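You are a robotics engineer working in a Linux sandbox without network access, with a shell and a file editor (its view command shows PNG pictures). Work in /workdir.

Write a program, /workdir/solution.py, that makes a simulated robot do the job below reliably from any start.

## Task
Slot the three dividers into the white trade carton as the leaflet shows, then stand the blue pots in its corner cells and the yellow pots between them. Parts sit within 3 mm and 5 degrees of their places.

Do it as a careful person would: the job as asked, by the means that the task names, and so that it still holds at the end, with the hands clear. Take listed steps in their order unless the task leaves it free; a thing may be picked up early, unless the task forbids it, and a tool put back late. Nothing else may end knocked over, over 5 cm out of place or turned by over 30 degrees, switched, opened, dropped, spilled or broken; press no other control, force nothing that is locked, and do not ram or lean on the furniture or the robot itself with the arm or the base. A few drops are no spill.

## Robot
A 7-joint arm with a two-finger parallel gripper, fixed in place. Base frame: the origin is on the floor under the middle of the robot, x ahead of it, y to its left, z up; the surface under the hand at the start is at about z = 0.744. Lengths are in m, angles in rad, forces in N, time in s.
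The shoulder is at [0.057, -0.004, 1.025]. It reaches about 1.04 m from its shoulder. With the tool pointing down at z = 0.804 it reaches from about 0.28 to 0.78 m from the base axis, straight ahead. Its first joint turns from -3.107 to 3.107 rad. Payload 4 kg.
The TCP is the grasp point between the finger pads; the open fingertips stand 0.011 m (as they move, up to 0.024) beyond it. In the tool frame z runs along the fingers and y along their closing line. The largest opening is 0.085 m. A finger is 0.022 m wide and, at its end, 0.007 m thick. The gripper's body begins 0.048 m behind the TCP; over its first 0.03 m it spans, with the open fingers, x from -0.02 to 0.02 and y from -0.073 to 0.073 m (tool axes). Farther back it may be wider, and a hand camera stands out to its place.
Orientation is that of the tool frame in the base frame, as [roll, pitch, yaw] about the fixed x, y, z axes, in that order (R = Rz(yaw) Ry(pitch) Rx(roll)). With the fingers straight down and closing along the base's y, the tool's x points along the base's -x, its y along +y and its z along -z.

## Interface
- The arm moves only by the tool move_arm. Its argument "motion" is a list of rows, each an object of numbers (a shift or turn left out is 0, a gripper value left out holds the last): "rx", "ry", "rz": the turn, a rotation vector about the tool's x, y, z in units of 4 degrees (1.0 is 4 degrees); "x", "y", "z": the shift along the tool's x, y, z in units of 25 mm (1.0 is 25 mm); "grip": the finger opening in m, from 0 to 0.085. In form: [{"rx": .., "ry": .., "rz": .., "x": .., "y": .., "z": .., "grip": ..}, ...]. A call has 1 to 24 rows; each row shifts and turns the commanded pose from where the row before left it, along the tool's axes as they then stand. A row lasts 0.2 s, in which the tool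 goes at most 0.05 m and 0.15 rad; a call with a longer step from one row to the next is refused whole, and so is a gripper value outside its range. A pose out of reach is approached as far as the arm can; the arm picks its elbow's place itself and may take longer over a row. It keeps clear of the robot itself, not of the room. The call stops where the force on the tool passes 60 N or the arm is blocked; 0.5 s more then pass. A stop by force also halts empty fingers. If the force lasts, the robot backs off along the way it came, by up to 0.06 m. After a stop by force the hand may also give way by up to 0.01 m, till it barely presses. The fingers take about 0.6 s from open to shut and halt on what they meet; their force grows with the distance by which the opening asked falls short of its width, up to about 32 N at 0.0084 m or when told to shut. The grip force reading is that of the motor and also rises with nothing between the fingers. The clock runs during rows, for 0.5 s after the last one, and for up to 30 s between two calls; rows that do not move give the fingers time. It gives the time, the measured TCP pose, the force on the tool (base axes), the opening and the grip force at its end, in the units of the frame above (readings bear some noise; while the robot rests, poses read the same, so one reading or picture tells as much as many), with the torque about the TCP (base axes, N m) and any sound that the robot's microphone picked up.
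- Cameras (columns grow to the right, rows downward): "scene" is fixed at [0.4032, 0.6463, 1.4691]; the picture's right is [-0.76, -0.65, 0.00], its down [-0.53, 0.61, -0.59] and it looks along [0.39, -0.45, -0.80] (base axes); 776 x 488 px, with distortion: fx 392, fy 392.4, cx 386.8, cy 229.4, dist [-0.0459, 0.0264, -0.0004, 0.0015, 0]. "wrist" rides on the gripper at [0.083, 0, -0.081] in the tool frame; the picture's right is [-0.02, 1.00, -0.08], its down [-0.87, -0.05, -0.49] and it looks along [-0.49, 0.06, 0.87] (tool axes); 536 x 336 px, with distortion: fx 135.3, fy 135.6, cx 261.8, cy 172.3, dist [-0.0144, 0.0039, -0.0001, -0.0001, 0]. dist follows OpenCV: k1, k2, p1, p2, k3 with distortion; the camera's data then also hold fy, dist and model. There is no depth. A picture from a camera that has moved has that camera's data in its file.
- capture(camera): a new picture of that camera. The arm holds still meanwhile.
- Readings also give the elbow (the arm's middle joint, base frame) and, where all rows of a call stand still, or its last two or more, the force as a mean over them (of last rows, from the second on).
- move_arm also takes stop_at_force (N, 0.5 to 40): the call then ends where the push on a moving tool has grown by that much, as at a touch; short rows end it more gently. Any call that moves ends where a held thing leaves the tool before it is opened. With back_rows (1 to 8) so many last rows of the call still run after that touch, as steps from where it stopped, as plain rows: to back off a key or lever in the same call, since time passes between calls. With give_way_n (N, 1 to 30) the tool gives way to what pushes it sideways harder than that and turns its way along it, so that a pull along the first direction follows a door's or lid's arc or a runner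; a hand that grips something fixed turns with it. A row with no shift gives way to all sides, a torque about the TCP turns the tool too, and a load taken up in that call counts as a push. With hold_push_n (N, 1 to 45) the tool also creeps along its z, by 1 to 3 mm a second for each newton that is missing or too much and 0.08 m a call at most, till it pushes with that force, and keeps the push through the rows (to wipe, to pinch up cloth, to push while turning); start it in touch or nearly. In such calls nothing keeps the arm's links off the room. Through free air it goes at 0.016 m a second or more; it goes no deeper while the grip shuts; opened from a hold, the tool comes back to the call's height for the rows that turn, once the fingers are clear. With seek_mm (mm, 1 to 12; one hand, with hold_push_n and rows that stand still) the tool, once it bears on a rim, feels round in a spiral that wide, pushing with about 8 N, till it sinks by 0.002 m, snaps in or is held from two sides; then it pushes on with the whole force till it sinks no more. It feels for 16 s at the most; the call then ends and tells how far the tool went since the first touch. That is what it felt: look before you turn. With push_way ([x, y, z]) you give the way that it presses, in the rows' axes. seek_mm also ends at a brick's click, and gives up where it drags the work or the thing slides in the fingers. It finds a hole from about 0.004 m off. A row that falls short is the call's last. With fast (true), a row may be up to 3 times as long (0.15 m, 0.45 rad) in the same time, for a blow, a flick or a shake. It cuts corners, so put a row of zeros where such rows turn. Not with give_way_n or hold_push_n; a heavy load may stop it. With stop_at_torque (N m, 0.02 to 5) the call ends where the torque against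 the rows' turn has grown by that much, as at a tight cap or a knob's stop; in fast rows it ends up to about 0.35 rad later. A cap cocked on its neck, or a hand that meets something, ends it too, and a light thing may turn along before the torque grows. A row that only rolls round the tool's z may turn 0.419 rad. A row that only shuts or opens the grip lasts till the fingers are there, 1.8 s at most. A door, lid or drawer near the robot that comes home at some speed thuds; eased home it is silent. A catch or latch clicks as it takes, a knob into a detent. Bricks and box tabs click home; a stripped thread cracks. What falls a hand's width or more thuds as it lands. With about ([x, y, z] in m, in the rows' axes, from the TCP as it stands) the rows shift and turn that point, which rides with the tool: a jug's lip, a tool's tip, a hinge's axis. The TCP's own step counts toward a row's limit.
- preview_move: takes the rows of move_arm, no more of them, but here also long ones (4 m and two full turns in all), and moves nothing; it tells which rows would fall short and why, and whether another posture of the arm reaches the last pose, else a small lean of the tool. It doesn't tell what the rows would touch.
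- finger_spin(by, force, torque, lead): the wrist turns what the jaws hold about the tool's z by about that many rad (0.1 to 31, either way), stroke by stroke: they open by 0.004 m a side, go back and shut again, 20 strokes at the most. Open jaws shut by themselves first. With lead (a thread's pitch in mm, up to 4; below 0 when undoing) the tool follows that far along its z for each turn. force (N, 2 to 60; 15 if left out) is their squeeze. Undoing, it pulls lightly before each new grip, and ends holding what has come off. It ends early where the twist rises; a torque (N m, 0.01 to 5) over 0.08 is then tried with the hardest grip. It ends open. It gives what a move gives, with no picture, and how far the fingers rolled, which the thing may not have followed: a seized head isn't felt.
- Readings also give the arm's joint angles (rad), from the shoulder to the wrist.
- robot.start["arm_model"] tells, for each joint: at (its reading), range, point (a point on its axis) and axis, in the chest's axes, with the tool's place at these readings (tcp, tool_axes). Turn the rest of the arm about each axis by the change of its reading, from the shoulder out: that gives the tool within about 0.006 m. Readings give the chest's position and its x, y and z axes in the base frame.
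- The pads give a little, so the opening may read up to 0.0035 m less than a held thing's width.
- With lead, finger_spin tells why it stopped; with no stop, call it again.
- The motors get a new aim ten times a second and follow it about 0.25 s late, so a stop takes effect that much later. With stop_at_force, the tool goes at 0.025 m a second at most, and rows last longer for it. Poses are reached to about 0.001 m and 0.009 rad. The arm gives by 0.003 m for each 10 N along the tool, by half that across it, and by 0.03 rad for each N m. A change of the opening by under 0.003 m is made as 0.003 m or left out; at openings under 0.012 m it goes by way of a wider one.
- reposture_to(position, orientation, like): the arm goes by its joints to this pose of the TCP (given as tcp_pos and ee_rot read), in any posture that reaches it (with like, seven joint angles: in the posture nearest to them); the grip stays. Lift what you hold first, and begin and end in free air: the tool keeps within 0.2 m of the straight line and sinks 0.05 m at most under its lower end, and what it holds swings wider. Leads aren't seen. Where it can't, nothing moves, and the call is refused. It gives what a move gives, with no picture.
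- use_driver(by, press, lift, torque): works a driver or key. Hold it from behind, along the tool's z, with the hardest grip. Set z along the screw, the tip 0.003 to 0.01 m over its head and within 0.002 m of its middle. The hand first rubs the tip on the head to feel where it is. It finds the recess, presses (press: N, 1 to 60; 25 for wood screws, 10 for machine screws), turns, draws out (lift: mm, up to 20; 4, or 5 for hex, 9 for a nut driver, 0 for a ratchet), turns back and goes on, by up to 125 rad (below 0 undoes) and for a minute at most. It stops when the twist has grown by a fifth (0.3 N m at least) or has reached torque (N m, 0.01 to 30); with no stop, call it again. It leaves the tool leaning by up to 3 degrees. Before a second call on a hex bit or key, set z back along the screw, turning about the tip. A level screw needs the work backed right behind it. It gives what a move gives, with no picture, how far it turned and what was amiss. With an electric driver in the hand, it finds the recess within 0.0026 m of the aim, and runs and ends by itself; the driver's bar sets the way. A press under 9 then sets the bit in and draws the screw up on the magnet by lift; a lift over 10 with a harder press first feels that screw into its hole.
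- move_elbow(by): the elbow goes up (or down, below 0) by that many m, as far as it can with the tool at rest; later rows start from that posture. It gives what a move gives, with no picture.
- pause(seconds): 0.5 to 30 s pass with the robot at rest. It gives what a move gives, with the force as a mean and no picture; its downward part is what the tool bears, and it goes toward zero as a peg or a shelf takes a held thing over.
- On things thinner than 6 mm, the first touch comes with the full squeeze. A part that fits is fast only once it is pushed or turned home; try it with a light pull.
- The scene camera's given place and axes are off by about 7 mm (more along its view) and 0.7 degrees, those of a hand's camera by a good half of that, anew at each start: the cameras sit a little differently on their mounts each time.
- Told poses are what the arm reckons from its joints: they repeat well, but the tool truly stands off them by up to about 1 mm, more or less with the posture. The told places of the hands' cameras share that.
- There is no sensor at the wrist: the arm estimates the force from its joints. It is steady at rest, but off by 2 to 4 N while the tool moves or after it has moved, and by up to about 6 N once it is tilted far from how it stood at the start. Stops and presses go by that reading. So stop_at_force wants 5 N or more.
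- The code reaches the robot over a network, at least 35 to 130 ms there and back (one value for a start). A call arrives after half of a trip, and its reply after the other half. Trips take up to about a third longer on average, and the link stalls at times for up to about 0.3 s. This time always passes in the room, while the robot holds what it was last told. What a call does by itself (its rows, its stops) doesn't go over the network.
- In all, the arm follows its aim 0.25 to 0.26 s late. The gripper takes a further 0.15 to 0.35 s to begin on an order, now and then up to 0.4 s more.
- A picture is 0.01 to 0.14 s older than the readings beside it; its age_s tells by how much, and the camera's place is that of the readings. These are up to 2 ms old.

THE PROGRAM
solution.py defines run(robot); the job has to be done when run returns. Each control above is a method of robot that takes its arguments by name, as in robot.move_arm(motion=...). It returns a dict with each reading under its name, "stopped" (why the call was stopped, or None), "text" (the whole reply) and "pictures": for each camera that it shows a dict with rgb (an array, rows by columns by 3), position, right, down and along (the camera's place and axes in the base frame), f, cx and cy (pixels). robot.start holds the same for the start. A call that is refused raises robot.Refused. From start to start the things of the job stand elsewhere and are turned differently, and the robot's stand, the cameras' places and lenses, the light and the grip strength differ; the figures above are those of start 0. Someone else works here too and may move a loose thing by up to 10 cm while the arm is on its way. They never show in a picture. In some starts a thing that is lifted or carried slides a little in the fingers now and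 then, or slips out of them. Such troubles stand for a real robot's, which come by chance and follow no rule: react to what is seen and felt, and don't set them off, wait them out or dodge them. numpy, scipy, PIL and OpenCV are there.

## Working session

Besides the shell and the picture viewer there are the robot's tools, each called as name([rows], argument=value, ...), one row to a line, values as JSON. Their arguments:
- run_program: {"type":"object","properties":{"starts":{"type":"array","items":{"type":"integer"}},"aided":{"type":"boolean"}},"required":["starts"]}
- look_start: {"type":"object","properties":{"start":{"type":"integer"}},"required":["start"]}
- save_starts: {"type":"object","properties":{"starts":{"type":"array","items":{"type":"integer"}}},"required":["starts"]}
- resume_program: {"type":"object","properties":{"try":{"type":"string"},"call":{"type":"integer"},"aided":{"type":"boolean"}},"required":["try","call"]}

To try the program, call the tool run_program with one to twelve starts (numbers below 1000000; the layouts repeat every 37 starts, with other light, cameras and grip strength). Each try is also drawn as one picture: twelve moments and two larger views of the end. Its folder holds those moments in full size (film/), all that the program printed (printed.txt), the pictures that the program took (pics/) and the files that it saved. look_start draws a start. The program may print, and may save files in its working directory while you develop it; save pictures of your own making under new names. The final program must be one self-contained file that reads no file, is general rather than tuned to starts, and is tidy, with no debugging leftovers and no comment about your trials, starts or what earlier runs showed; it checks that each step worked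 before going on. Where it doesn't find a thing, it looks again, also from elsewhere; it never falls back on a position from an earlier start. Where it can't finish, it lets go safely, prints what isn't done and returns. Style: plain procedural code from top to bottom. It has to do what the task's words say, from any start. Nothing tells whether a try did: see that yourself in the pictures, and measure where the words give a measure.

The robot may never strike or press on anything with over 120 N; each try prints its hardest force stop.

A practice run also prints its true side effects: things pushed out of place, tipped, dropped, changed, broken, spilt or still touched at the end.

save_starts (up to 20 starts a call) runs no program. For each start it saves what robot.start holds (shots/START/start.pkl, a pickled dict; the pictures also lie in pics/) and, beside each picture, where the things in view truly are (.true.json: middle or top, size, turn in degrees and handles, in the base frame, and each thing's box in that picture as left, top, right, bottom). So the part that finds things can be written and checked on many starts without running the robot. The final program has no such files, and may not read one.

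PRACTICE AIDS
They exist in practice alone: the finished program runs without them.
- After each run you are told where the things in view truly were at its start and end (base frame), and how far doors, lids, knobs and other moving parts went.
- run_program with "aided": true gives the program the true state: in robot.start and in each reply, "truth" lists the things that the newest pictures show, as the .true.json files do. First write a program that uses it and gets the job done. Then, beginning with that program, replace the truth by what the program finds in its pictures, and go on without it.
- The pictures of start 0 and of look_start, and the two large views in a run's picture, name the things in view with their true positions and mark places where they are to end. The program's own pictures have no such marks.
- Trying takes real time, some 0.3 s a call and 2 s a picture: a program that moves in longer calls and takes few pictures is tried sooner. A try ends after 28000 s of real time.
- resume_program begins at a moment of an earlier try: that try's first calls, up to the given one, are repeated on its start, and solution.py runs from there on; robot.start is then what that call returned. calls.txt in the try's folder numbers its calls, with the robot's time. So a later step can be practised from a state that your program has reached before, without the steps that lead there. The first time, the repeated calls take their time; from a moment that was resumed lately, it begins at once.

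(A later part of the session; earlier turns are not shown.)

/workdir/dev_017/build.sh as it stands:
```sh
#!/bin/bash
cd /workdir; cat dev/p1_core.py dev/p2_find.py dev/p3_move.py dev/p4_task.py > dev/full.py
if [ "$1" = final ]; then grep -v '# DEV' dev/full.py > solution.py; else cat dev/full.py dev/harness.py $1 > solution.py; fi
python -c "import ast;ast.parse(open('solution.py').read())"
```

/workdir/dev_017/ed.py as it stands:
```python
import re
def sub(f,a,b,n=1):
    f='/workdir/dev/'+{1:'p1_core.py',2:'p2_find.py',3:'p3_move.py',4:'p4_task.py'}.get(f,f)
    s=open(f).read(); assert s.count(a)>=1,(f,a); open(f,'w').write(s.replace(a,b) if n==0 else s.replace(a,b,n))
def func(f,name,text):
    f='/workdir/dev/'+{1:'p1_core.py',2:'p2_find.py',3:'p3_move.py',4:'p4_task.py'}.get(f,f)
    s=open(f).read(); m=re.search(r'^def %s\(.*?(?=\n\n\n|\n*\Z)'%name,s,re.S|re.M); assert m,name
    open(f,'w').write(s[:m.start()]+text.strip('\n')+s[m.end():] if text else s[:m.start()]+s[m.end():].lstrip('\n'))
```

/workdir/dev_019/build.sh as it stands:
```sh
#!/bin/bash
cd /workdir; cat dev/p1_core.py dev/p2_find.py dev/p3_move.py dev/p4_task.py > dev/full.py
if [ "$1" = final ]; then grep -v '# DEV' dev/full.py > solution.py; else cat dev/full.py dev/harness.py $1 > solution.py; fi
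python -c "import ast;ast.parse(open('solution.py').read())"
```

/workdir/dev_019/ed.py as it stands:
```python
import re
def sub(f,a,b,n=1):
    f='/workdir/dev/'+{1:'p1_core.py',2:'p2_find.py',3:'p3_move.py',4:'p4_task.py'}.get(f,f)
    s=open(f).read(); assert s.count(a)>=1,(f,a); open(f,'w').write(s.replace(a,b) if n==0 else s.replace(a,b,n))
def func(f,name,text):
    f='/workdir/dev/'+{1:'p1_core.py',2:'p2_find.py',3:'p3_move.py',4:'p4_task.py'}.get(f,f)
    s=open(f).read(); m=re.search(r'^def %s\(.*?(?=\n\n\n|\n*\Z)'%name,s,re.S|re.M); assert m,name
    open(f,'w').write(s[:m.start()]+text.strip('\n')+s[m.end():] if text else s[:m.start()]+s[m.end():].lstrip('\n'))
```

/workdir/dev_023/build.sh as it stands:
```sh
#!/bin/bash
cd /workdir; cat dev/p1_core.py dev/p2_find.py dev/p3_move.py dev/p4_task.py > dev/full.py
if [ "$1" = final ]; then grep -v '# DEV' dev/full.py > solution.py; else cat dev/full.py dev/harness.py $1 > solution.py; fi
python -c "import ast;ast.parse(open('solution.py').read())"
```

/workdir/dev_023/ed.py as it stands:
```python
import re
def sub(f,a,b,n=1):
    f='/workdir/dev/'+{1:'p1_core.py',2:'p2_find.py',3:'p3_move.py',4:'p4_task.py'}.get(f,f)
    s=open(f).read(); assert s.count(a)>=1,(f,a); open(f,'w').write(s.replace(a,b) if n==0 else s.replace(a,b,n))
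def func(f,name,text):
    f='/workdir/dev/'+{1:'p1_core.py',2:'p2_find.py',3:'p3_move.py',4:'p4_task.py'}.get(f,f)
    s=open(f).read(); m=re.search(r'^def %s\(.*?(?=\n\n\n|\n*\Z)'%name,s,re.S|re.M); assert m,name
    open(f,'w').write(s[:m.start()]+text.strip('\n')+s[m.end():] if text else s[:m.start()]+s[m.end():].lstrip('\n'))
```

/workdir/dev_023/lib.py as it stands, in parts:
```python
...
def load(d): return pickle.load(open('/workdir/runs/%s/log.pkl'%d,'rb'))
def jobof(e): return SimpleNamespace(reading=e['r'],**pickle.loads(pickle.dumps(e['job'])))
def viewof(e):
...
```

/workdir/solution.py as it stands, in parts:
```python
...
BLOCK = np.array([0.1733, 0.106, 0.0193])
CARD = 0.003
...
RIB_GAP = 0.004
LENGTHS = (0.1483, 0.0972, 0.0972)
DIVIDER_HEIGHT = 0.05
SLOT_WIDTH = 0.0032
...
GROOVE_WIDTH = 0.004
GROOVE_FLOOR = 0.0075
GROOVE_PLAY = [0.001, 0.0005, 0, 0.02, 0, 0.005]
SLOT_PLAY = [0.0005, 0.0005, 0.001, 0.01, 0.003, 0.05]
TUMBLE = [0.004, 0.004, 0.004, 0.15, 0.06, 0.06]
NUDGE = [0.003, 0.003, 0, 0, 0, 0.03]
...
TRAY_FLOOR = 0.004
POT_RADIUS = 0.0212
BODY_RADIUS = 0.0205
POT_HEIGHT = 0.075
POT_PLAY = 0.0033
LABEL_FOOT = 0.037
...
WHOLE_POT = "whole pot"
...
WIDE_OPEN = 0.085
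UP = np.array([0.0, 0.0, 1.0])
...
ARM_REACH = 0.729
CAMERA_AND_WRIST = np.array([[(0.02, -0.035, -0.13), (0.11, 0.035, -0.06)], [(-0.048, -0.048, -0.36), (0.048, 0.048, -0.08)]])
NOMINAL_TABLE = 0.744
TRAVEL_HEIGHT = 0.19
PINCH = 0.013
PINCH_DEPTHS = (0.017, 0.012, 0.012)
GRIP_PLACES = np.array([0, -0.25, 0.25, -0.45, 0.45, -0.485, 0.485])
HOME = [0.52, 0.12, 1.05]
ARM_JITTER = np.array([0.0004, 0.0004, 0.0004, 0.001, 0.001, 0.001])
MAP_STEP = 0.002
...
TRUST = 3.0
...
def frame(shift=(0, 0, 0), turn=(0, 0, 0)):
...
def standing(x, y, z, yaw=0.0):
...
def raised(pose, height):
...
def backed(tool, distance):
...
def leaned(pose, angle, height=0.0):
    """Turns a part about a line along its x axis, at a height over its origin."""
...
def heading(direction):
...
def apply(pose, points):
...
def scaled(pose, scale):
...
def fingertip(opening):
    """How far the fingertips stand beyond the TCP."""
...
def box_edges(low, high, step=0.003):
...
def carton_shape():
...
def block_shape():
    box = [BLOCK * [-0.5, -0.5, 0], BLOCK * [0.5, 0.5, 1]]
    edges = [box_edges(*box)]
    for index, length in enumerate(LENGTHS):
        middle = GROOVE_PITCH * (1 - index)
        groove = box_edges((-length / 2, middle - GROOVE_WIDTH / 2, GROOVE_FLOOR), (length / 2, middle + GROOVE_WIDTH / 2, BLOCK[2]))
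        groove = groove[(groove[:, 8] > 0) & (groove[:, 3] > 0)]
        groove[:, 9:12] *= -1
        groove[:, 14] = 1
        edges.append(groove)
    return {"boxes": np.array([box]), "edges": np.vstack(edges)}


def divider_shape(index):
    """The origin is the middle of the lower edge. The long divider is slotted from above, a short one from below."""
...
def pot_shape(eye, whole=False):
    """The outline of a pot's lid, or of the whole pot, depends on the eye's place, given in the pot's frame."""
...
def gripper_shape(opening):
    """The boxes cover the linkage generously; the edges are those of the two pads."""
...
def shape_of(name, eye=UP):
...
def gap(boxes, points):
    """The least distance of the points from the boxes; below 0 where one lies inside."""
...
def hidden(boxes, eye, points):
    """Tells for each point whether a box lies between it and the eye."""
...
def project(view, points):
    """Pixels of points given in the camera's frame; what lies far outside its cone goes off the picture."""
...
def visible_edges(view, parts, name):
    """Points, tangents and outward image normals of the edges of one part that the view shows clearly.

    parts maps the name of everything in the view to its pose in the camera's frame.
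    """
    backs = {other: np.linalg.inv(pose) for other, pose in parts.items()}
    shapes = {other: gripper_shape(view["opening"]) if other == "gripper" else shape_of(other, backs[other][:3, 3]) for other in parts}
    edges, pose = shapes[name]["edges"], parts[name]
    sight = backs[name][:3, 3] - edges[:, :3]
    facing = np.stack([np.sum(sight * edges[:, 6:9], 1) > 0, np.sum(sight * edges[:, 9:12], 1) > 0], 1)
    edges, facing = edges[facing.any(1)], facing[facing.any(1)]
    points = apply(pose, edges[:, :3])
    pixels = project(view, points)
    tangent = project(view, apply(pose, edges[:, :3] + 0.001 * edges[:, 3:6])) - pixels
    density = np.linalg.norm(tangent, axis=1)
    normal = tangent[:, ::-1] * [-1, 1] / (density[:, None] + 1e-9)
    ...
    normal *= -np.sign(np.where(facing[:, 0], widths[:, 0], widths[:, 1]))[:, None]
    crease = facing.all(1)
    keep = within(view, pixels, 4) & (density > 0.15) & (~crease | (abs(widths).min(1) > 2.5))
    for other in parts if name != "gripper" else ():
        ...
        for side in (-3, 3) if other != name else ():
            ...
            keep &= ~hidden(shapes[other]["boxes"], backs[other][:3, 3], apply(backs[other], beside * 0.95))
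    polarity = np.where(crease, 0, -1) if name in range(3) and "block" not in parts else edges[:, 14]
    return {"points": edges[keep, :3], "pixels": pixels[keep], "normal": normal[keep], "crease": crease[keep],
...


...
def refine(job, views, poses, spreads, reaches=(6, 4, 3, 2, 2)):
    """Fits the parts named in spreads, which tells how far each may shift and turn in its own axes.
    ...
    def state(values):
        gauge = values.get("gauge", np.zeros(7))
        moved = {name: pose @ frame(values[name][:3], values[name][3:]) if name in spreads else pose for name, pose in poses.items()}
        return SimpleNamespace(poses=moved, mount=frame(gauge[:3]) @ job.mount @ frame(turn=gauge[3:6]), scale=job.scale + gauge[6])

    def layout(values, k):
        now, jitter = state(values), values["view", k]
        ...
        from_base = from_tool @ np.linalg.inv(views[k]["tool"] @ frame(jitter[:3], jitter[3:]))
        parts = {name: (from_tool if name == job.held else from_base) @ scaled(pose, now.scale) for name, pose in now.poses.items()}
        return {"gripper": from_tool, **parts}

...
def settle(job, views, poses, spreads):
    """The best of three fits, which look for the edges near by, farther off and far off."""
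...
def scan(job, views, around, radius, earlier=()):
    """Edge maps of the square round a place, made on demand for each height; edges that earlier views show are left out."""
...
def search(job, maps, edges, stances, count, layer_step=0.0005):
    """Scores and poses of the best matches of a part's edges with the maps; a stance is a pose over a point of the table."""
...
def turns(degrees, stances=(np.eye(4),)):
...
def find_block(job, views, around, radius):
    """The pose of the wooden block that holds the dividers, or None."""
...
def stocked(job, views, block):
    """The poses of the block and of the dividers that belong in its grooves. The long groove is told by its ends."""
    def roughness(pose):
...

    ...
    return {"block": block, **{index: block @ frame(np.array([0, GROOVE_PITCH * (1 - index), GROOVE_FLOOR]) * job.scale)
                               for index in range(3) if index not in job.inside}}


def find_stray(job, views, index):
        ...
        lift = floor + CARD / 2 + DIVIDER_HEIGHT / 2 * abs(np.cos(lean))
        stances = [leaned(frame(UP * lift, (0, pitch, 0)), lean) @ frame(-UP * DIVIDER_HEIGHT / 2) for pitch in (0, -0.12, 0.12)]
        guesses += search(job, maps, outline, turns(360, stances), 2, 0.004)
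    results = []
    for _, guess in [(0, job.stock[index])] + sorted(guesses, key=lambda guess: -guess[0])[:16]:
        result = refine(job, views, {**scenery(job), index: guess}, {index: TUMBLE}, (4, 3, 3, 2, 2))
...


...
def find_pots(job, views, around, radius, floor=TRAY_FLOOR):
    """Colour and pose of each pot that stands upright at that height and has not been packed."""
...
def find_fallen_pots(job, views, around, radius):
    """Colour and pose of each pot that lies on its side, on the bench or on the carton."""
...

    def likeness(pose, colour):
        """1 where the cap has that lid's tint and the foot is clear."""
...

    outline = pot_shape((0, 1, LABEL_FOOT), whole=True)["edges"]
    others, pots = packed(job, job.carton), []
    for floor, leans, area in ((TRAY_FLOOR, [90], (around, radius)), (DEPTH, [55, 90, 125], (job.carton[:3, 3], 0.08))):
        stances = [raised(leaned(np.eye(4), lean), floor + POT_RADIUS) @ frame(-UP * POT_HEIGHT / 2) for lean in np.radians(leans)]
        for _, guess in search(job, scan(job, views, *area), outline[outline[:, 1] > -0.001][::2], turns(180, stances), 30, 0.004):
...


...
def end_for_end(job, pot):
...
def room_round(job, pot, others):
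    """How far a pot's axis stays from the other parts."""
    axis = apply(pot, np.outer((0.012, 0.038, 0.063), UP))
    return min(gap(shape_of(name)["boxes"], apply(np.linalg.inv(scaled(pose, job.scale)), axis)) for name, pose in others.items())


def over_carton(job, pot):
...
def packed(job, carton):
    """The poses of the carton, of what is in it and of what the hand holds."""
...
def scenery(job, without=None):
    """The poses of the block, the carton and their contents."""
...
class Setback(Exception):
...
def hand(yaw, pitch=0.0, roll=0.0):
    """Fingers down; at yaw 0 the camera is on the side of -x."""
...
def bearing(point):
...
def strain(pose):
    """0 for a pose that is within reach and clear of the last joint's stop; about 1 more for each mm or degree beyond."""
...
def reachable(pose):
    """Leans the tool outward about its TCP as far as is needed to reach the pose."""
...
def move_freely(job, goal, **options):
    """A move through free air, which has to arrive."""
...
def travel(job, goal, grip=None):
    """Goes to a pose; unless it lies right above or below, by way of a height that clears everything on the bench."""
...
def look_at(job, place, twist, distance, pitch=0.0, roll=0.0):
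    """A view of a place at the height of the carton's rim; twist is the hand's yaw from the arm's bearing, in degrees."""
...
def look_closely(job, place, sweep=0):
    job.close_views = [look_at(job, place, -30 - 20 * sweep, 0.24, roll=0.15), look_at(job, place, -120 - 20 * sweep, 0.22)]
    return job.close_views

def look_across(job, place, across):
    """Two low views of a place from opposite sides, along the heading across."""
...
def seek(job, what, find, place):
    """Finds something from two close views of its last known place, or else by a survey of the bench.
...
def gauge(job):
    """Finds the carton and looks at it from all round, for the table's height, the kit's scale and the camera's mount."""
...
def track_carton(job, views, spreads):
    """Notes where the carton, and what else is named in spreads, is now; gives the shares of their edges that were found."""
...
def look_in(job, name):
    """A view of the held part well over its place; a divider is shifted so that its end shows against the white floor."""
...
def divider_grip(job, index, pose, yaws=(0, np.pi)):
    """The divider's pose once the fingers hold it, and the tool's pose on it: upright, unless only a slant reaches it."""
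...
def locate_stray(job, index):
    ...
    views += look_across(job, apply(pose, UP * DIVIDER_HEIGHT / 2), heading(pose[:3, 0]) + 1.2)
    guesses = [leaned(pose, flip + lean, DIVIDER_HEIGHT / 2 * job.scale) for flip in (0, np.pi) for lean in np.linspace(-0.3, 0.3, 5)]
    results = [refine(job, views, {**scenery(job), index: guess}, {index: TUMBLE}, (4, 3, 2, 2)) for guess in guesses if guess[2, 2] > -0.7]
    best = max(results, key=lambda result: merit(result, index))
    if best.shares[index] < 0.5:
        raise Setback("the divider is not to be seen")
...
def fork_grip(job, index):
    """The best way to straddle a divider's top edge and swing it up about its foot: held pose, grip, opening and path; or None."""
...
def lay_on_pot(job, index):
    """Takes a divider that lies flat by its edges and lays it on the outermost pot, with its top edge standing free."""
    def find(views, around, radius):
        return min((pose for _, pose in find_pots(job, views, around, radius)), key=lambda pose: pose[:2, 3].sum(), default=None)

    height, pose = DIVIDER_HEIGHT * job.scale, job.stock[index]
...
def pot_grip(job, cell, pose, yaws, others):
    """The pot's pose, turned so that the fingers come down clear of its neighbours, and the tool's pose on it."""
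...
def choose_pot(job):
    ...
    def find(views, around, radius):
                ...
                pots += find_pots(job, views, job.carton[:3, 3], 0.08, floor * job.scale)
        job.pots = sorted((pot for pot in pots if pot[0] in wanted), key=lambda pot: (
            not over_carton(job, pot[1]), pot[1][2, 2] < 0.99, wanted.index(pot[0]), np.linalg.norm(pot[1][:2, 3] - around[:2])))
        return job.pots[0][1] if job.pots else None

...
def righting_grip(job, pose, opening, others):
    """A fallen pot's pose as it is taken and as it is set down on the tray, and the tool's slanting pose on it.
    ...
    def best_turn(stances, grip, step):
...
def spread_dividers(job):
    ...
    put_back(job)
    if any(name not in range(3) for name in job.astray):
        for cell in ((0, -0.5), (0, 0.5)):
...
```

```bash
cd /workdir; rm -rf dev_024; cp -r dev dev_024; cd dev; python - <<'E'
import glob,textwrap
R={
(1,50):'''CAMERA_AND_WRIST = np.array([[(0.02, -0.035, -0.13), (0.11, 0.035, -0.06)],
                             [(-0.048, -0.048, -0.36), (0.048, 0.048, -0.08)]])''',
(1,159):'''groove = box_edges((-length / 2, middle - GROOVE_WIDTH / 2, GROOVE_FLOOR),
                   (length / 2, middle + GROOVE_WIDTH / 2, BLOCK[2]))''',
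(1,173,174):'''corners = [(middle - SLOT_WIDTH / 2, -CARD / 2, DIVIDER_HEIGHT / 2),
           (middle + SLOT_WIDTH / 2, CARD / 2, DIVIDER_HEIGHT * (0.5 + 0.45 * way))]
slot = box_edges(*np.sort(corners, axis=0), step=0.002)''',
(1,189):'''drops = np.arange(0.002, 0.072 if whole else 0.018, 0.003)
for side, drop in itertools.product((-1, 1) if graze > 0.5 else (), drops):''',
(1,209):'''corners = [(-0.011, side * opening / 2, tip - 0.03), (0.011, side * (opening / 2 + 0.0063), tip)]
pad = box_edges(*np.sort(corners, axis=0), step=0.0015)''',
(1,215):'''SHAPES = {"carton": carton_shape(), "block": block_shape(), **{index: divider_shape(index) for index in DIVIDERS}}''',
(1,279):'''shapes = {other: gripper_shape(view["opening"]) if other == "gripper" else shape_of(other, backs[other][:3, 3])
          for other in parts}''',
(1,289,290):'''far_sides = (edges[:, :3] - edges[:, 9:12] * edges[:, 12, None], edges[:, :3] - edges[:, 6:9] * edges[:, 13, None])
widths = np.stack([np.sum((project(view, apply(pose, far)) - pixels) * normal, 1) for far in far_sides], 1)''',
(1,305):'''"""Looks along each normal for the picture's edge; gives its offset in pixels, strength and rise in brightness."""''',
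(1,316):'''before, middle, after, strength, rise = (table[np.arange(len(best)), best]
                                         for table in (before, middle, after, peaks, change[:, 4:-4, 0]))''',
(1,340,341):'''errors = []
for k, name, model in matches:
    miss = project(views[k], apply(parts[k][name], model["points"])) - model["found"]
    errors.append(np.sum(miss * model["normal"], 1) - values["glare"] * model["rise"])
return np.concatenate(errors)''',
(1,356,357):'''trust = np.concatenate([m["weight"] * np.where(m["crease"], 0.4, 1) * np.clip(m["strength"] / 15, 0, 1) ** 2
                        for _, _, m in matches]) * TRUST''',
(1,370):'''agrees = (abs(model["error"]) < 0.8) & (model["strength"] > 5)
tally[name].append((model["weight"] @ agrees, model["weight"].sum()))''',
(2,13,14):'''moved = {name: pose @ frame(values[name][:3], values[name][3:]) if name in spreads else pose
         for name, pose in poses.items()}
mount = frame(gauge[:3]) @ job.mount @ frame(turn=gauge[3:6])
return SimpleNamespace(poses=moved, mount=mount, scale=job.scale + gauge[6])''',
(2,20):'''parts = {name: (from_tool if name == job.held else from_base) @ scaled(pose, now.scale)
         for name, pose in now.poses.items()}''',
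(2,48):'''from_tool = apply(np.linalg.inv(view["tool"]), points.reshape(-1, 3))
covered = hidden(gripper_shape(view["opening"])["boxes"], job.mount[:3, 3], from_tool)''',
(2,53):'''"""For each of 18 directions, how clearly (0 to 100) the views show an edge across it near each grid point."""''',
(2,70):'''"""Edge maps of the square round a place, made on demand for each height, less the edges of earlier views."""''',
(2,84):'''"""Scores and poses of the best matches of a part's edges with the maps; a stance is a pose over the table."""''',
(2,126):'''spread = [0.005, 0.005, 0.0005 if job.gauged else 0.01, 0, 0, 0.05]
result = refine(job, views, packed(job, pose), {"carton": spread})''',
(2,142):'''spread = [0.005, 0.005, 0.0005, 0, 0, 0.05]
result = refine(job, views, stocked(job, views, pose), {"block": spread}, (4, 3, 2, 2))''',
(2,155):'''steps = [abs(np.diff(colour.mean(2), axis=0))[shown[1:] & shown[:-1]] for colour, shown in patches]
return np.mean(np.concatenate([[0], *steps]))''',
(2,163):'''"""The pose of a divider that has left the fingers: where it last stood, or where new edges of its shape show."""''',
(2,169):'''stances = [leaned(frame(UP * lift, (0, pitch, 0)), lean) @ frame(-UP * DIVIDER_HEIGHT / 2)
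           for pitch in (0, -0.12, 0.12)]''',
(2,215):'''points = [(BODY_RADIUS * np.sin(angle), BODY_RADIUS * np.cos(angle), height)
          for angle in np.linspace(-0.7, 0.7, 7) for height in heights]''',
(2,226,227):'''stances = [leaned(frame(UP * (floor + POT_RADIUS)), lean) @ frame(-POT_MIDDLE) for lean in np.radians(leans)]
for _, guess in search(job, scan(job, views, *area), outline, turns(180, stances), 30, 0.004):''',
(2,233):'''fits = result.shares[WHOLE_POT] > 0.63 and room_round(job, found, others) > 0
if fits and likeness(found, colour) > 0.55:''',
(2,241):'''maps, spreads = scan(job, views, around, radius), {WHOLE_POT: [0.004, 0.004, 0.002, 0, 0, 0]}
for _, guess in search(job, maps, pot_shape(UP)["edges"][::2], [frame(UP * TRAY_FLOOR / 2)], 12):''',
(2,243):'''result = refine(job, views, {**others, WHOLE_POT: end_for_end(job, guess)}, spreads, (4, 3, 2))''',
(2,257):'''return min(gap(shape_of(name)["boxes"], apply(np.linalg.inv(scaled(pose, job.scale)), axis))
           for name, pose in others.items())''',
(3,35):'''"""0 for a pose within reach and clear of the last joint's stop; about 1 more for each mm or degree beyond."""''',
(3,48):'''gaps.append(gap(boxes, apply(np.linalg.inv(tool) @ pose, shape["edges"][:, :3])))
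gaps.append(gap(shape["boxes"], apply(np.linalg.inv(pose), corners)))''',
(3,128):'''job.reading = job.robot.reposture_to(position=HOME, orientation=[np.pi, 0, np.pi], like=HOME_JOINTS)''',
(3,153):'''"""A view of a place at the height of the carton's rim; twist is the hand's yaw from the bearing, in degrees."""''',
(3,161):'''job.close_views = [look_at(job, place, -30 - 20 * sweep, 0.24, roll=0.15),
                   look_at(job, place, -120 - 20 * sweep, 0.22)]''',
(3,182):'''goal = frame((*spot, job.table + 0.3)) @ hand(ahead - 0.3, -0.25)
move_freely(job, goal, grip=WIDE_OPEN if job.held is None else None)''',
(3,205):'''"""Looks at the carton from all round, for the table's height, the kit's scale and the camera's mount."""''',
(3,212):'''results.append(refine(job, views, {"carton": carton}, spreads, (10, 7, 4, 3, 2, 2)))''',
(3,222):'''"""Notes where the carton, and what is named in spreads, is now; gives the shares of their edges that show."""''',
(3,228):'''all_spreads = {"carton": [0.001, 0.001, 0, 0, 0, 0.01], **spreads}
result = settle(job, views, packed(job, result.poses["carton"]), all_spreads)''',
(4,48):'''"""A view of the held part well over its place; a divider is held so that its end shows against the white floor."""''',
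(4,62):'''track_carton(job, [look_in(job, name)], {name: GRIP_PLAY} if name in DIVIDERS else {})''',
(4,103):'''"""The divider's pose once it is held, and the tool's pose on it: upright, unless only a slant reaches it."""''',
(4,107):'''pinched = frame(UP * (DIVIDER_HEIGHT * job.scale - PINCH_DEPTHS[index]))
grip = backed(pinched @ hand(0, np.radians(pitch)), PINCH)''',
(4,112):'''cost = 10 * (strain(held @ raised(grip, 0.05)) + later) + abs(pitch) / 4 + 2 * abs(roll) - 0.1 * twist
choices.append((cost, held, grip))''',
(4,118):'''last_place = job.stock["block"][:3, 3] if job.stock else None
block = seek(job, "the divider block", functools.partial(find_block, job), last_place)''',
(4,124):'''spreads = {index: GROOVE_PLAY for index in DIVIDERS if index in job.stock}
job.stock = refine(job, views, job.stock, spreads, (4, 3, 2, 2)).poses''',
(4,170,171):'''guesses = [leaned(pose, flip + lean, DIVIDER_HEIGHT / 2 * job.scale)
           for flip in (0, np.pi) for lean in np.linspace(-0.3, 0.3, 5)]
results = [refine(job, views, {**scenery(job), index: guess}, {index: TUMBLE}, (4, 3, 2, 2))
           for guess in guesses if guess[2, 2] > -0.7]''',
(4,180):'''"""How best to straddle a divider's top edge and swing it up: held pose, grip, opening and path; or None."""''',
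(4,183):'''ways = itertools.product((0, np.pi), range(-60, 61, 15), (0, -16, 16), alongs, (0.022, 0.016, 0.009))
for yaw, roll, pitch, along, depth in ways:''',
(4,194):'''slant = 10 * swing ** 2 + abs(roll) / 8 + abs(pitch) / 8
cost = trouble + slant + 8 * abs(along) / alongs[-1] - 600 * depth''',
(4,204):'''points = np.vstack([apply(scaled(others[name], job.scale), shape_of(name)["edges"][:, :3]) for name in others])''',
(4,210):'''tools = [reachable(backed(spot @ hand(heading(pose[:3, 0]) + yaw), fingertip(0))) for yaw in (0, np.pi)]
tool = min(tools, key=strain)''',
(4,222):'''pots = [pot for _, pot in find_pots(job, views, around, radius)]
return min(pots, key=lambda pot: pot[:2, 3].sum(), default=None)''',
(4,227,228):'''alongs = GRIP_PLACES * LENGTHS[index] * job.scale
spots = [frame(apply(flat, (along, -CARD / 2, height / 2))) for along in alongs]
tools = [backed(spot @ hand(heading(flat[:3, 0]) + yaw, pitch), fingertip(opening))
         for spot in spots for pitch in (0, -0.15, 0.15, -0.3, 0.3) for yaw in (0, np.pi)]''',
(4,355):'''beside = [abs(apply(np.linalg.inv(held), other[:3, 3])[:2]) for other in others]
gaps = [np.linalg.norm(np.maximum(place - [0.013, 0.042], 0)) for place in beside]''',
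(4,358):'''cost = 10 * (strain(held @ raised(grip, 0.05)) + later) + crowding + abs(pitch) / 4 + abs(twist + 2) / 2
choices.append((cost, held, grip))''',
(4,363):'''"""Colour and pose of the next pot: one that has dropped on the carton comes first, a fallen one elsewhere last."""''',
(4,392):'''opening = 2 * POT_RADIUS * job.scale + (0.008 if over_carton(job, pose) else 0.016)
travel(job, backed(held @ grip, 0.045), grip=opening)''',
(4,419,420):'''middles = [raised(place, POT_RADIUS)[:3, 3] for place in places]
lying = [leaned(standing(*middle, bearing(middle) + yaw), np.pi / 2) @ frame(-POT_MIDDLE)
         for middle in middles for yaw in (0, np.pi)]''',
(4,427):'''roomy = [stance for stance in stances if room_round(job, stance, others) > 0.03]
leaving, left = best_turn(roomy[:3], grip, step)''',
(4,440):'''if over_carton(job, pose):
    views = job.close_views + look_closely(job, middle, 4)
else:
    views = job.close_views + look_across(job, middle, bearing(middle) + np.pi / 2)''',
(4,448):'''near = [other for _, other in pots if np.linalg.norm((other - pose)[:3, 3]) > 0.02]
others.update({("on the tray", k): other for k, other in enumerate(near)})''',
(4,519):'''limit = 0.0021 if job.trouble else 0.0016
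off_middle = [cell for cell, offset in offsets.items() if np.linalg.norm(offset[:2, 3]) > limit]''',
(4,550):'''steps += [(f"the {name} divider", slot_divider, (index,)) for index, name in DIVIDERS.items()]''',
}
for n in (1,2,3,4):
    f=glob.glob('p%d_*.py'%n)[0];L=open(f).read().split('\n')
    for k in sorted((k for k in R if k[0]==n),reverse=True):
        a,b=k[1],k[-1];ind=L[a-1][:len(L[a-1])-len(L[a-1].lstrip())]
        L[a-1:b]=[ind+l for l in R[k].split('\n')]
    open(f,'w').write('\n'.join(L))
from ed import *
sub(1,'LENGTHS = (','DIVIDERS = {0: "long", 1: "first short", 2: "second short"}\nLENGTHS = (')
sub(1,'TUMBLE = ','GRIP_PLAY = [0.0007, 0.0003, 0.0025, 0.003, 0.003, 0.004]\nTUMBLE = ')
sub(1,'POT_PLAY = ','POT_MIDDLE = np.array([0, 0, POT_HEIGHT / 2])\nPOT_PLAY = ')
sub(1,'ARM_JITTER = ','HOME_JOINTS = [-0.25, 0.55, -0.9, 1.35, 0.4, 1.4, 2.5]\nARM_JITTER = ')
sub(2,'''    outline = pot_shape((0, 1, LABEL_FOOT), whole=True)["edges"]
''','''    outline = pot_shape((0, 1, LABEL_FOOT), whole=True)["edges"]
    outline = outline[outline[:, 1] > -0.001][::2]
''')
sub(3,'''    results = []
    for shift''','''    results, spreads = [], {"carton": [0.01, 0.01, 0.01, 0, 0, 0.1]}
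    for shift''')
sub(4,'''        job.pots = sorted((pot for pot in pots if pot[0] in wanted), key=lambda pot: (
            not over_carton(job, pot[1]), pot[1][2, 2] < 0.99, wanted.index(pot[0]), np.linalg.norm(pot[1][:2, 3] - around[:2])))
''','''        job.pots = sorted((pot for pot in pots if pot[0] in wanted), key=lambda pot: rank(*pot, around))
''')
sub(4,'''    def find(views, around, radius):
        pots = find_pots(job, views, around, radius)
''','''    def rank(colour, pose, around):
        distance = np.linalg.norm(pose[:2, 3] - around[:2])
        return not over_carton(job, pose), pose[2, 2] < 0.99, wanted.index(colour), distance

    def find(views, around, radius):
        pots = find_pots(job, views, around, radius)
''')
sub(2,'UP * POT_HEIGHT / 2','POT_MIDDLE',0);sub(4,'UP * POT_HEIGHT / 2','POT_MIDDLE',0)
for n in (1,2,4): sub(n,'name in range(3)','name in DIVIDERS',0)
sub(4,'name not in range(3)','name not in DIVIDERS');sub(2,'for index in range(3)','for index in DIVIDERS')
E
cd ..; dev/build.sh final; awk 'length>120 {print NR":"$0}' solution.py; grep -n "range(3)" solution.py; sed -n 1,70p solution.py; diff <(cat dev_024/p[1-4]_*.py) <(cat dev/p[1-4]_*.py) | grep '^<' | awk 'length<=122'
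```

```text
776:    for _ in range(3):
"""Packs the trade carton: three slotted dividers, then two yellow and four blue pots.

Everything is found by fitting edge models of the parts to the hand camera's pictures.
Poses are 4 x 4 matrices, lengths are in m, and sizes are those of a kit of scale 1.
"""
import functools
import itertools
from types import SimpleNamespace

import cv2
import numpy as np
from scipy.ndimage import gaussian_filter1d
from scipy.spatial.transform import Rotation

CARTON = np.array([0.156, 0.105, 0.056])
BLOCK = np.array([0.1733, 0.106, 0.0193])
CARD = 0.003
RIM = 0.0028
FLOOR = 0.004
DEPTH = CARTON[2] - FLOOR
CELL = 0.051
RIB = np.array([0.0055, 0.0053, 0.054])
RIB_GAP = 0.004
DIVIDERS = {0: "long", 1: "first short", 2: "second short"}
LENGTHS = (0.1483, 0.0972, 0.0972)
DIVIDER_HEIGHT = 0.05
SLOT_WIDTH = 0.0032
SLOT_MOUTH = 0.007
GROOVE_PITCH = 0.0385
GROOVE_WIDTH = 0.004
GROOVE_FLOOR = 0.0075
GROOVE_PLAY = [0.001, 0.0005, 0, 0.02, 0, 0.005]
SLOT_PLAY = [0.0005, 0.0005, 0.001, 0.01, 0.003, 0.05]
GRIP_PLAY = [0.0007, 0.0003, 0.0025, 0.003, 0.003, 0.004]
TUMBLE = [0.004, 0.004, 0.004, 0.15, 0.06, 0.06]
NUDGE = [0.003, 0.003, 0, 0, 0, 0.03]
SLIDE = [0.003, 0.003, 0.0005, 0, 0, 0]
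TRAY_FLOOR = 0.004
POT_RADIUS = 0.0212
BODY_RADIUS = 0.0205
POT_HEIGHT = 0.075
POT_MIDDLE = np.array([0, 0, POT_HEIGHT / 2])
POT_PLAY = 0.0033
LABEL_FOOT = 0.037
LID = [(0.011 * np.cos(angle), 0.011 * np.sin(angle), POT_HEIGHT) for angle in np.arange(8) * np.pi / 4]
WHOLE_POT = "whole pot"
POT_COLOURS = {(u, v): "blue" if u else "yellow" for u in (0, -1, 1) for v in (-0.5, 0.5)}
WIDE_OPEN = 0.085
UP = np.array([0.0, 0.0, 1.0])
SHOULDER = np.array([0.06, 0.0, 1.025])
HAND_LENGTH = 0.3095
ARM_REACH = 0.729
CAMERA_AND_WRIST = np.array([[(0.02, -0.035, -0.13), (0.11, 0.035, -0.06)],
                             [(-0.048, -0.048, -0.36), (0.048, 0.048, -0.08)]])
NOMINAL_TABLE = 0.744
TRAVEL_HEIGHT = 0.19
PINCH = 0.013
PINCH_DEPTHS = (0.017, 0.012, 0.012)
GRIP_PLACES = np.array([0, -0.25, 0.25, -0.45, 0.45, -0.485, 0.485])
HOME = [0.52, 0.12, 1.05]
HOME_JOINTS = [-0.25, 0.55, -0.9, 1.35, 0.4, 1.4, 2.5]
ARM_JITTER = np.array([0.0004, 0.0004, 0.0004, 0.001, 0.001, 0.001])
MAP_STEP = 0.002
MAP_BORDER = 56
TRUST = 3.0
MIX = np.array([[0.58, 0.58, 0.58], [1.4, 0, -1.4], [0.8, -1.6, 0.8]])


# ---------------------------------------------------------------- geometry

<         slot = box_edges(*np.sort([(middle - SLOT_WIDTH / 2, -CARD / 2, DIVIDER_HEIGHT / 2),
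<                        for n, w in ((9, 12), (6, 13))], 1)
<     polarity = np.where(crease, 0, -1) if name in range(3) and "block" not in parts else edges[:, 14]
<                                - values["glare"] * m["rise"] for k, name, m in matches])
<                                         for _, _, m in matches])
<                                for index in range(3) if index not in job.inside}}
<     return (abs(apply(np.linalg.inv(job.carton) @ pot, UP * POT_HEIGHT / 2)[:2]) < CARTON[:2] * job.scale / 2).all()
<     if name in range(3):
<     results = []
<     yaws = (0, np.pi) if name in range(3) else np.pi / 4 + np.arange(4) * np.pi / 2
<     take_hold(job, name, pose, grip, CARD if name in range(3) else 2 * POT_RADIUS * job.scale)
<     if name in range(3):
<         job.pots = sorted((pot for pot in pots if pot[0] in wanted), key=lambda pot: (
<              for place in places for yaw in (0, np.pi)]
<     middle = apply(pose, UP * POT_HEIGHT / 2)
<     if any(name not in range(3) for name in job.astray):
```

```bash
cd /workdir; python - <<'E'
s=open('dev/p1_core.py').read()
a=s.index('CARTON = np');b=s.index('\n\n# ------')
old=s[a:b]
new='''# The carton and the ribs that guide the long divider
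CARTON = np.array([0.156, 0.105, 0.056])
CARD = 0.003
RIM = 0.0028
FLOOR = 0.004
DEPTH = CARTON[2] - FLOOR
CELL = 0.051
RIB = np.array([0.0055, 0.0053, 0.054])
RIB_GAP = 0.004

# The dividers, named by number, and the grooved block in which they come
DIVIDERS = {0: "long", 1: "first short", 2: "second short"}
LENGTHS = (0.1483, 0.0972, 0.0972)
DIVIDER_HEIGHT = 0.05
SLOT_WIDTH = 0.0032
SLOT_MOUTH = 0.007
BLOCK = np.array([0.1733, 0.106, 0.0193])
GROOVE_PITCH = 0.0385
GROOVE_WIDTH = 0.004
GROOVE_FLOOR = 0.0075

# The pots, named by their cell's place along and across the carton
POT_COLOURS = {(u, v): "blue" if u else "yellow" for u in (0, -1, 1) for v in (-0.5, 0.5)}
WHOLE_POT = "whole pot"
POT_RADIUS = 0.0212
BODY_RADIUS = 0.0205
POT_HEIGHT = 0.075
POT_MIDDLE = np.array([0, 0, POT_HEIGHT / 2])
POT_PLAY = 0.0033
LABEL_FOOT = 0.037
LID = [(0.011 * np.cos(angle), 0.011 * np.sin(angle), POT_HEIGHT) for angle in np.arange(8) * np.pi / 4]
TRAY_FLOOR = 0.004

# The robot and its grips
UP = np.array([0.0, 0.0, 1.0])
SHOULDER = np.array([0.06, 0.0, 1.025])
HAND_LENGTH = 0.3095
ARM_REACH = 0.729
CAMERA_AND_WRIST = np.array([[(0.02, -0.035, -0.13), (0.11, 0.035, -0.06)],
                             [(-0.048, -0.048, -0.36), (0.048, 0.048, -0.08)]])
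HOME = [0.52, 0.12, 1.05]
HOME_JOINTS = [-0.25, 0.55, -0.9, 1.35, 0.4, 1.4, 2.5]
NOMINAL_TABLE = 0.744
TRAVEL_HEIGHT = 0.19
WIDE_OPEN = 0.085
PINCH = 0.013
PINCH_DEPTHS = (0.017, 0.012, 0.012)
GRIP_PLACES = np.array([0, -0.25, 0.25, -0.45, 0.45, -0.485, 0.485])

# Spreads: how far a pose may be off in a fit, as three shifts and three turns in its own axes
GROOVE_PLAY = [0.001, 0.0005, 0, 0.02, 0, 0.005]
SLOT_PLAY = [0.0005, 0.0005, 0.001, 0.01, 0.003, 0.05]
GRIP_PLAY = [0.0007, 0.0003, 0.0025, 0.003, 0.003, 0.004]
TUMBLE = [0.004, 0.004, 0.004, 0.15, 0.06, 0.06]
NUDGE = [0.003, 0.003, 0, 0, 0, 0.03]
SLIDE = [0.003, 0.003, 0.0005, 0, 0, 0]
ARM_JITTER = np.array([0.0004, 0.0004, 0.0004, 0.001, 0.001, 0.001])

# Picture work; MIX turns red, green and blue into brightness and two colour contrasts
MIX = np.array([[0.58, 0.58, 0.58], [1.4, 0, -1.4], [0.8, -1.6, 0.8]])
MAP_STEP = 0.002
MAP_BORDER = 56
TRUST = 3.0
'''
f=lambda t:sorted(l for l in t.split('\n') if l and l[0]!='#')
assert f(old)==f(new)
open('dev/p1_core.py','w').write(s[:a]+new+s[b:])
E
dev/build.sh final; md5sum solution.py; cat > dev/t50.py <<'E'
# old and tidied code give the same numbers
from lib import *
import importlib.util,io,contextlib,types
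def mod(src):
    m=types.ModuleType('m');exec(src,m.__dict__);return m
A=mod(''.join(open(f).read() for f in sorted(glob.glob('dev_024/p[1-4]_*.py'))));B=mod(open('solution.py').read())
def flat(x):
    if isinstance(x,(list,tuple)): return np.concatenate([[len(x)]]+[flat(y) for y in x])
    return np.zeros(0) if x is None or isinstance(x,str) else np.ravel(x)
def both(t,f):
    with contextlib.redirect_stdout(io.StringIO()): a,b=flat(f(A)),flat(f(B))
    print(t,len(a),len(b),abs(a-b).max() if len(a) else None)
L=load('024_start69')
i=[k for k,e in enumerate(L) if 'right_pot' in e['tag']][0];E=L[i-2:i];V=[viewof(e) for e in E];job=jobof(E[0]);ar=apply(V[1]['tool'],job.mount[:3,3]+0.22*np.array([-.2,0,.98]))
for fn in ('find_pots','find_fallen_pots','find_upturned_pots','find_carton'): both(fn,lambda m:getattr(m,fn)(jobof(E[0]),V,ar,.25))
p=B.find_fallen_pots(job,V,ar,.16)[0][1]
both('right',lambda m:m.righting_grip(job,p,.054,m.scenery(job)))
both('potgrip',lambda m:m.pot_grip(job,(1,.5),job.vacant[0],np.arange(6.),job.vacant[1:]))
L=load('020_start43');e=[e for e in L if 'lay_on_pot' in e['tag']][0];job=jobof(e)
both('divgrip',lambda m:m.divider_grip(job,2,job.stock[2]));both('fork',lambda m:m.fork_grip(job,2))
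E=[e for e in L if 'find_stock/seek/look_cl' in e['tag']][:2]
both('block',lambda m:m.find_block(jobof(E[0]),[viewof(e) for e in E],job.stock['block'][:3,3],.16))
E
python dev/t50.py
```

```text
ca4366717f85476aeb9c81b937c487e6  solution.py
find_pots 1 1 0
find_fallen_pots 35 35 0.0
find_upturned_pots 17 17 0.0
find_carton 16 16 0.0
right 49 49 0.0
potgrip 33 33 0.0
divgrip 33 33 0.0
fork 243 243 0.0
block 16 16 0.0
```

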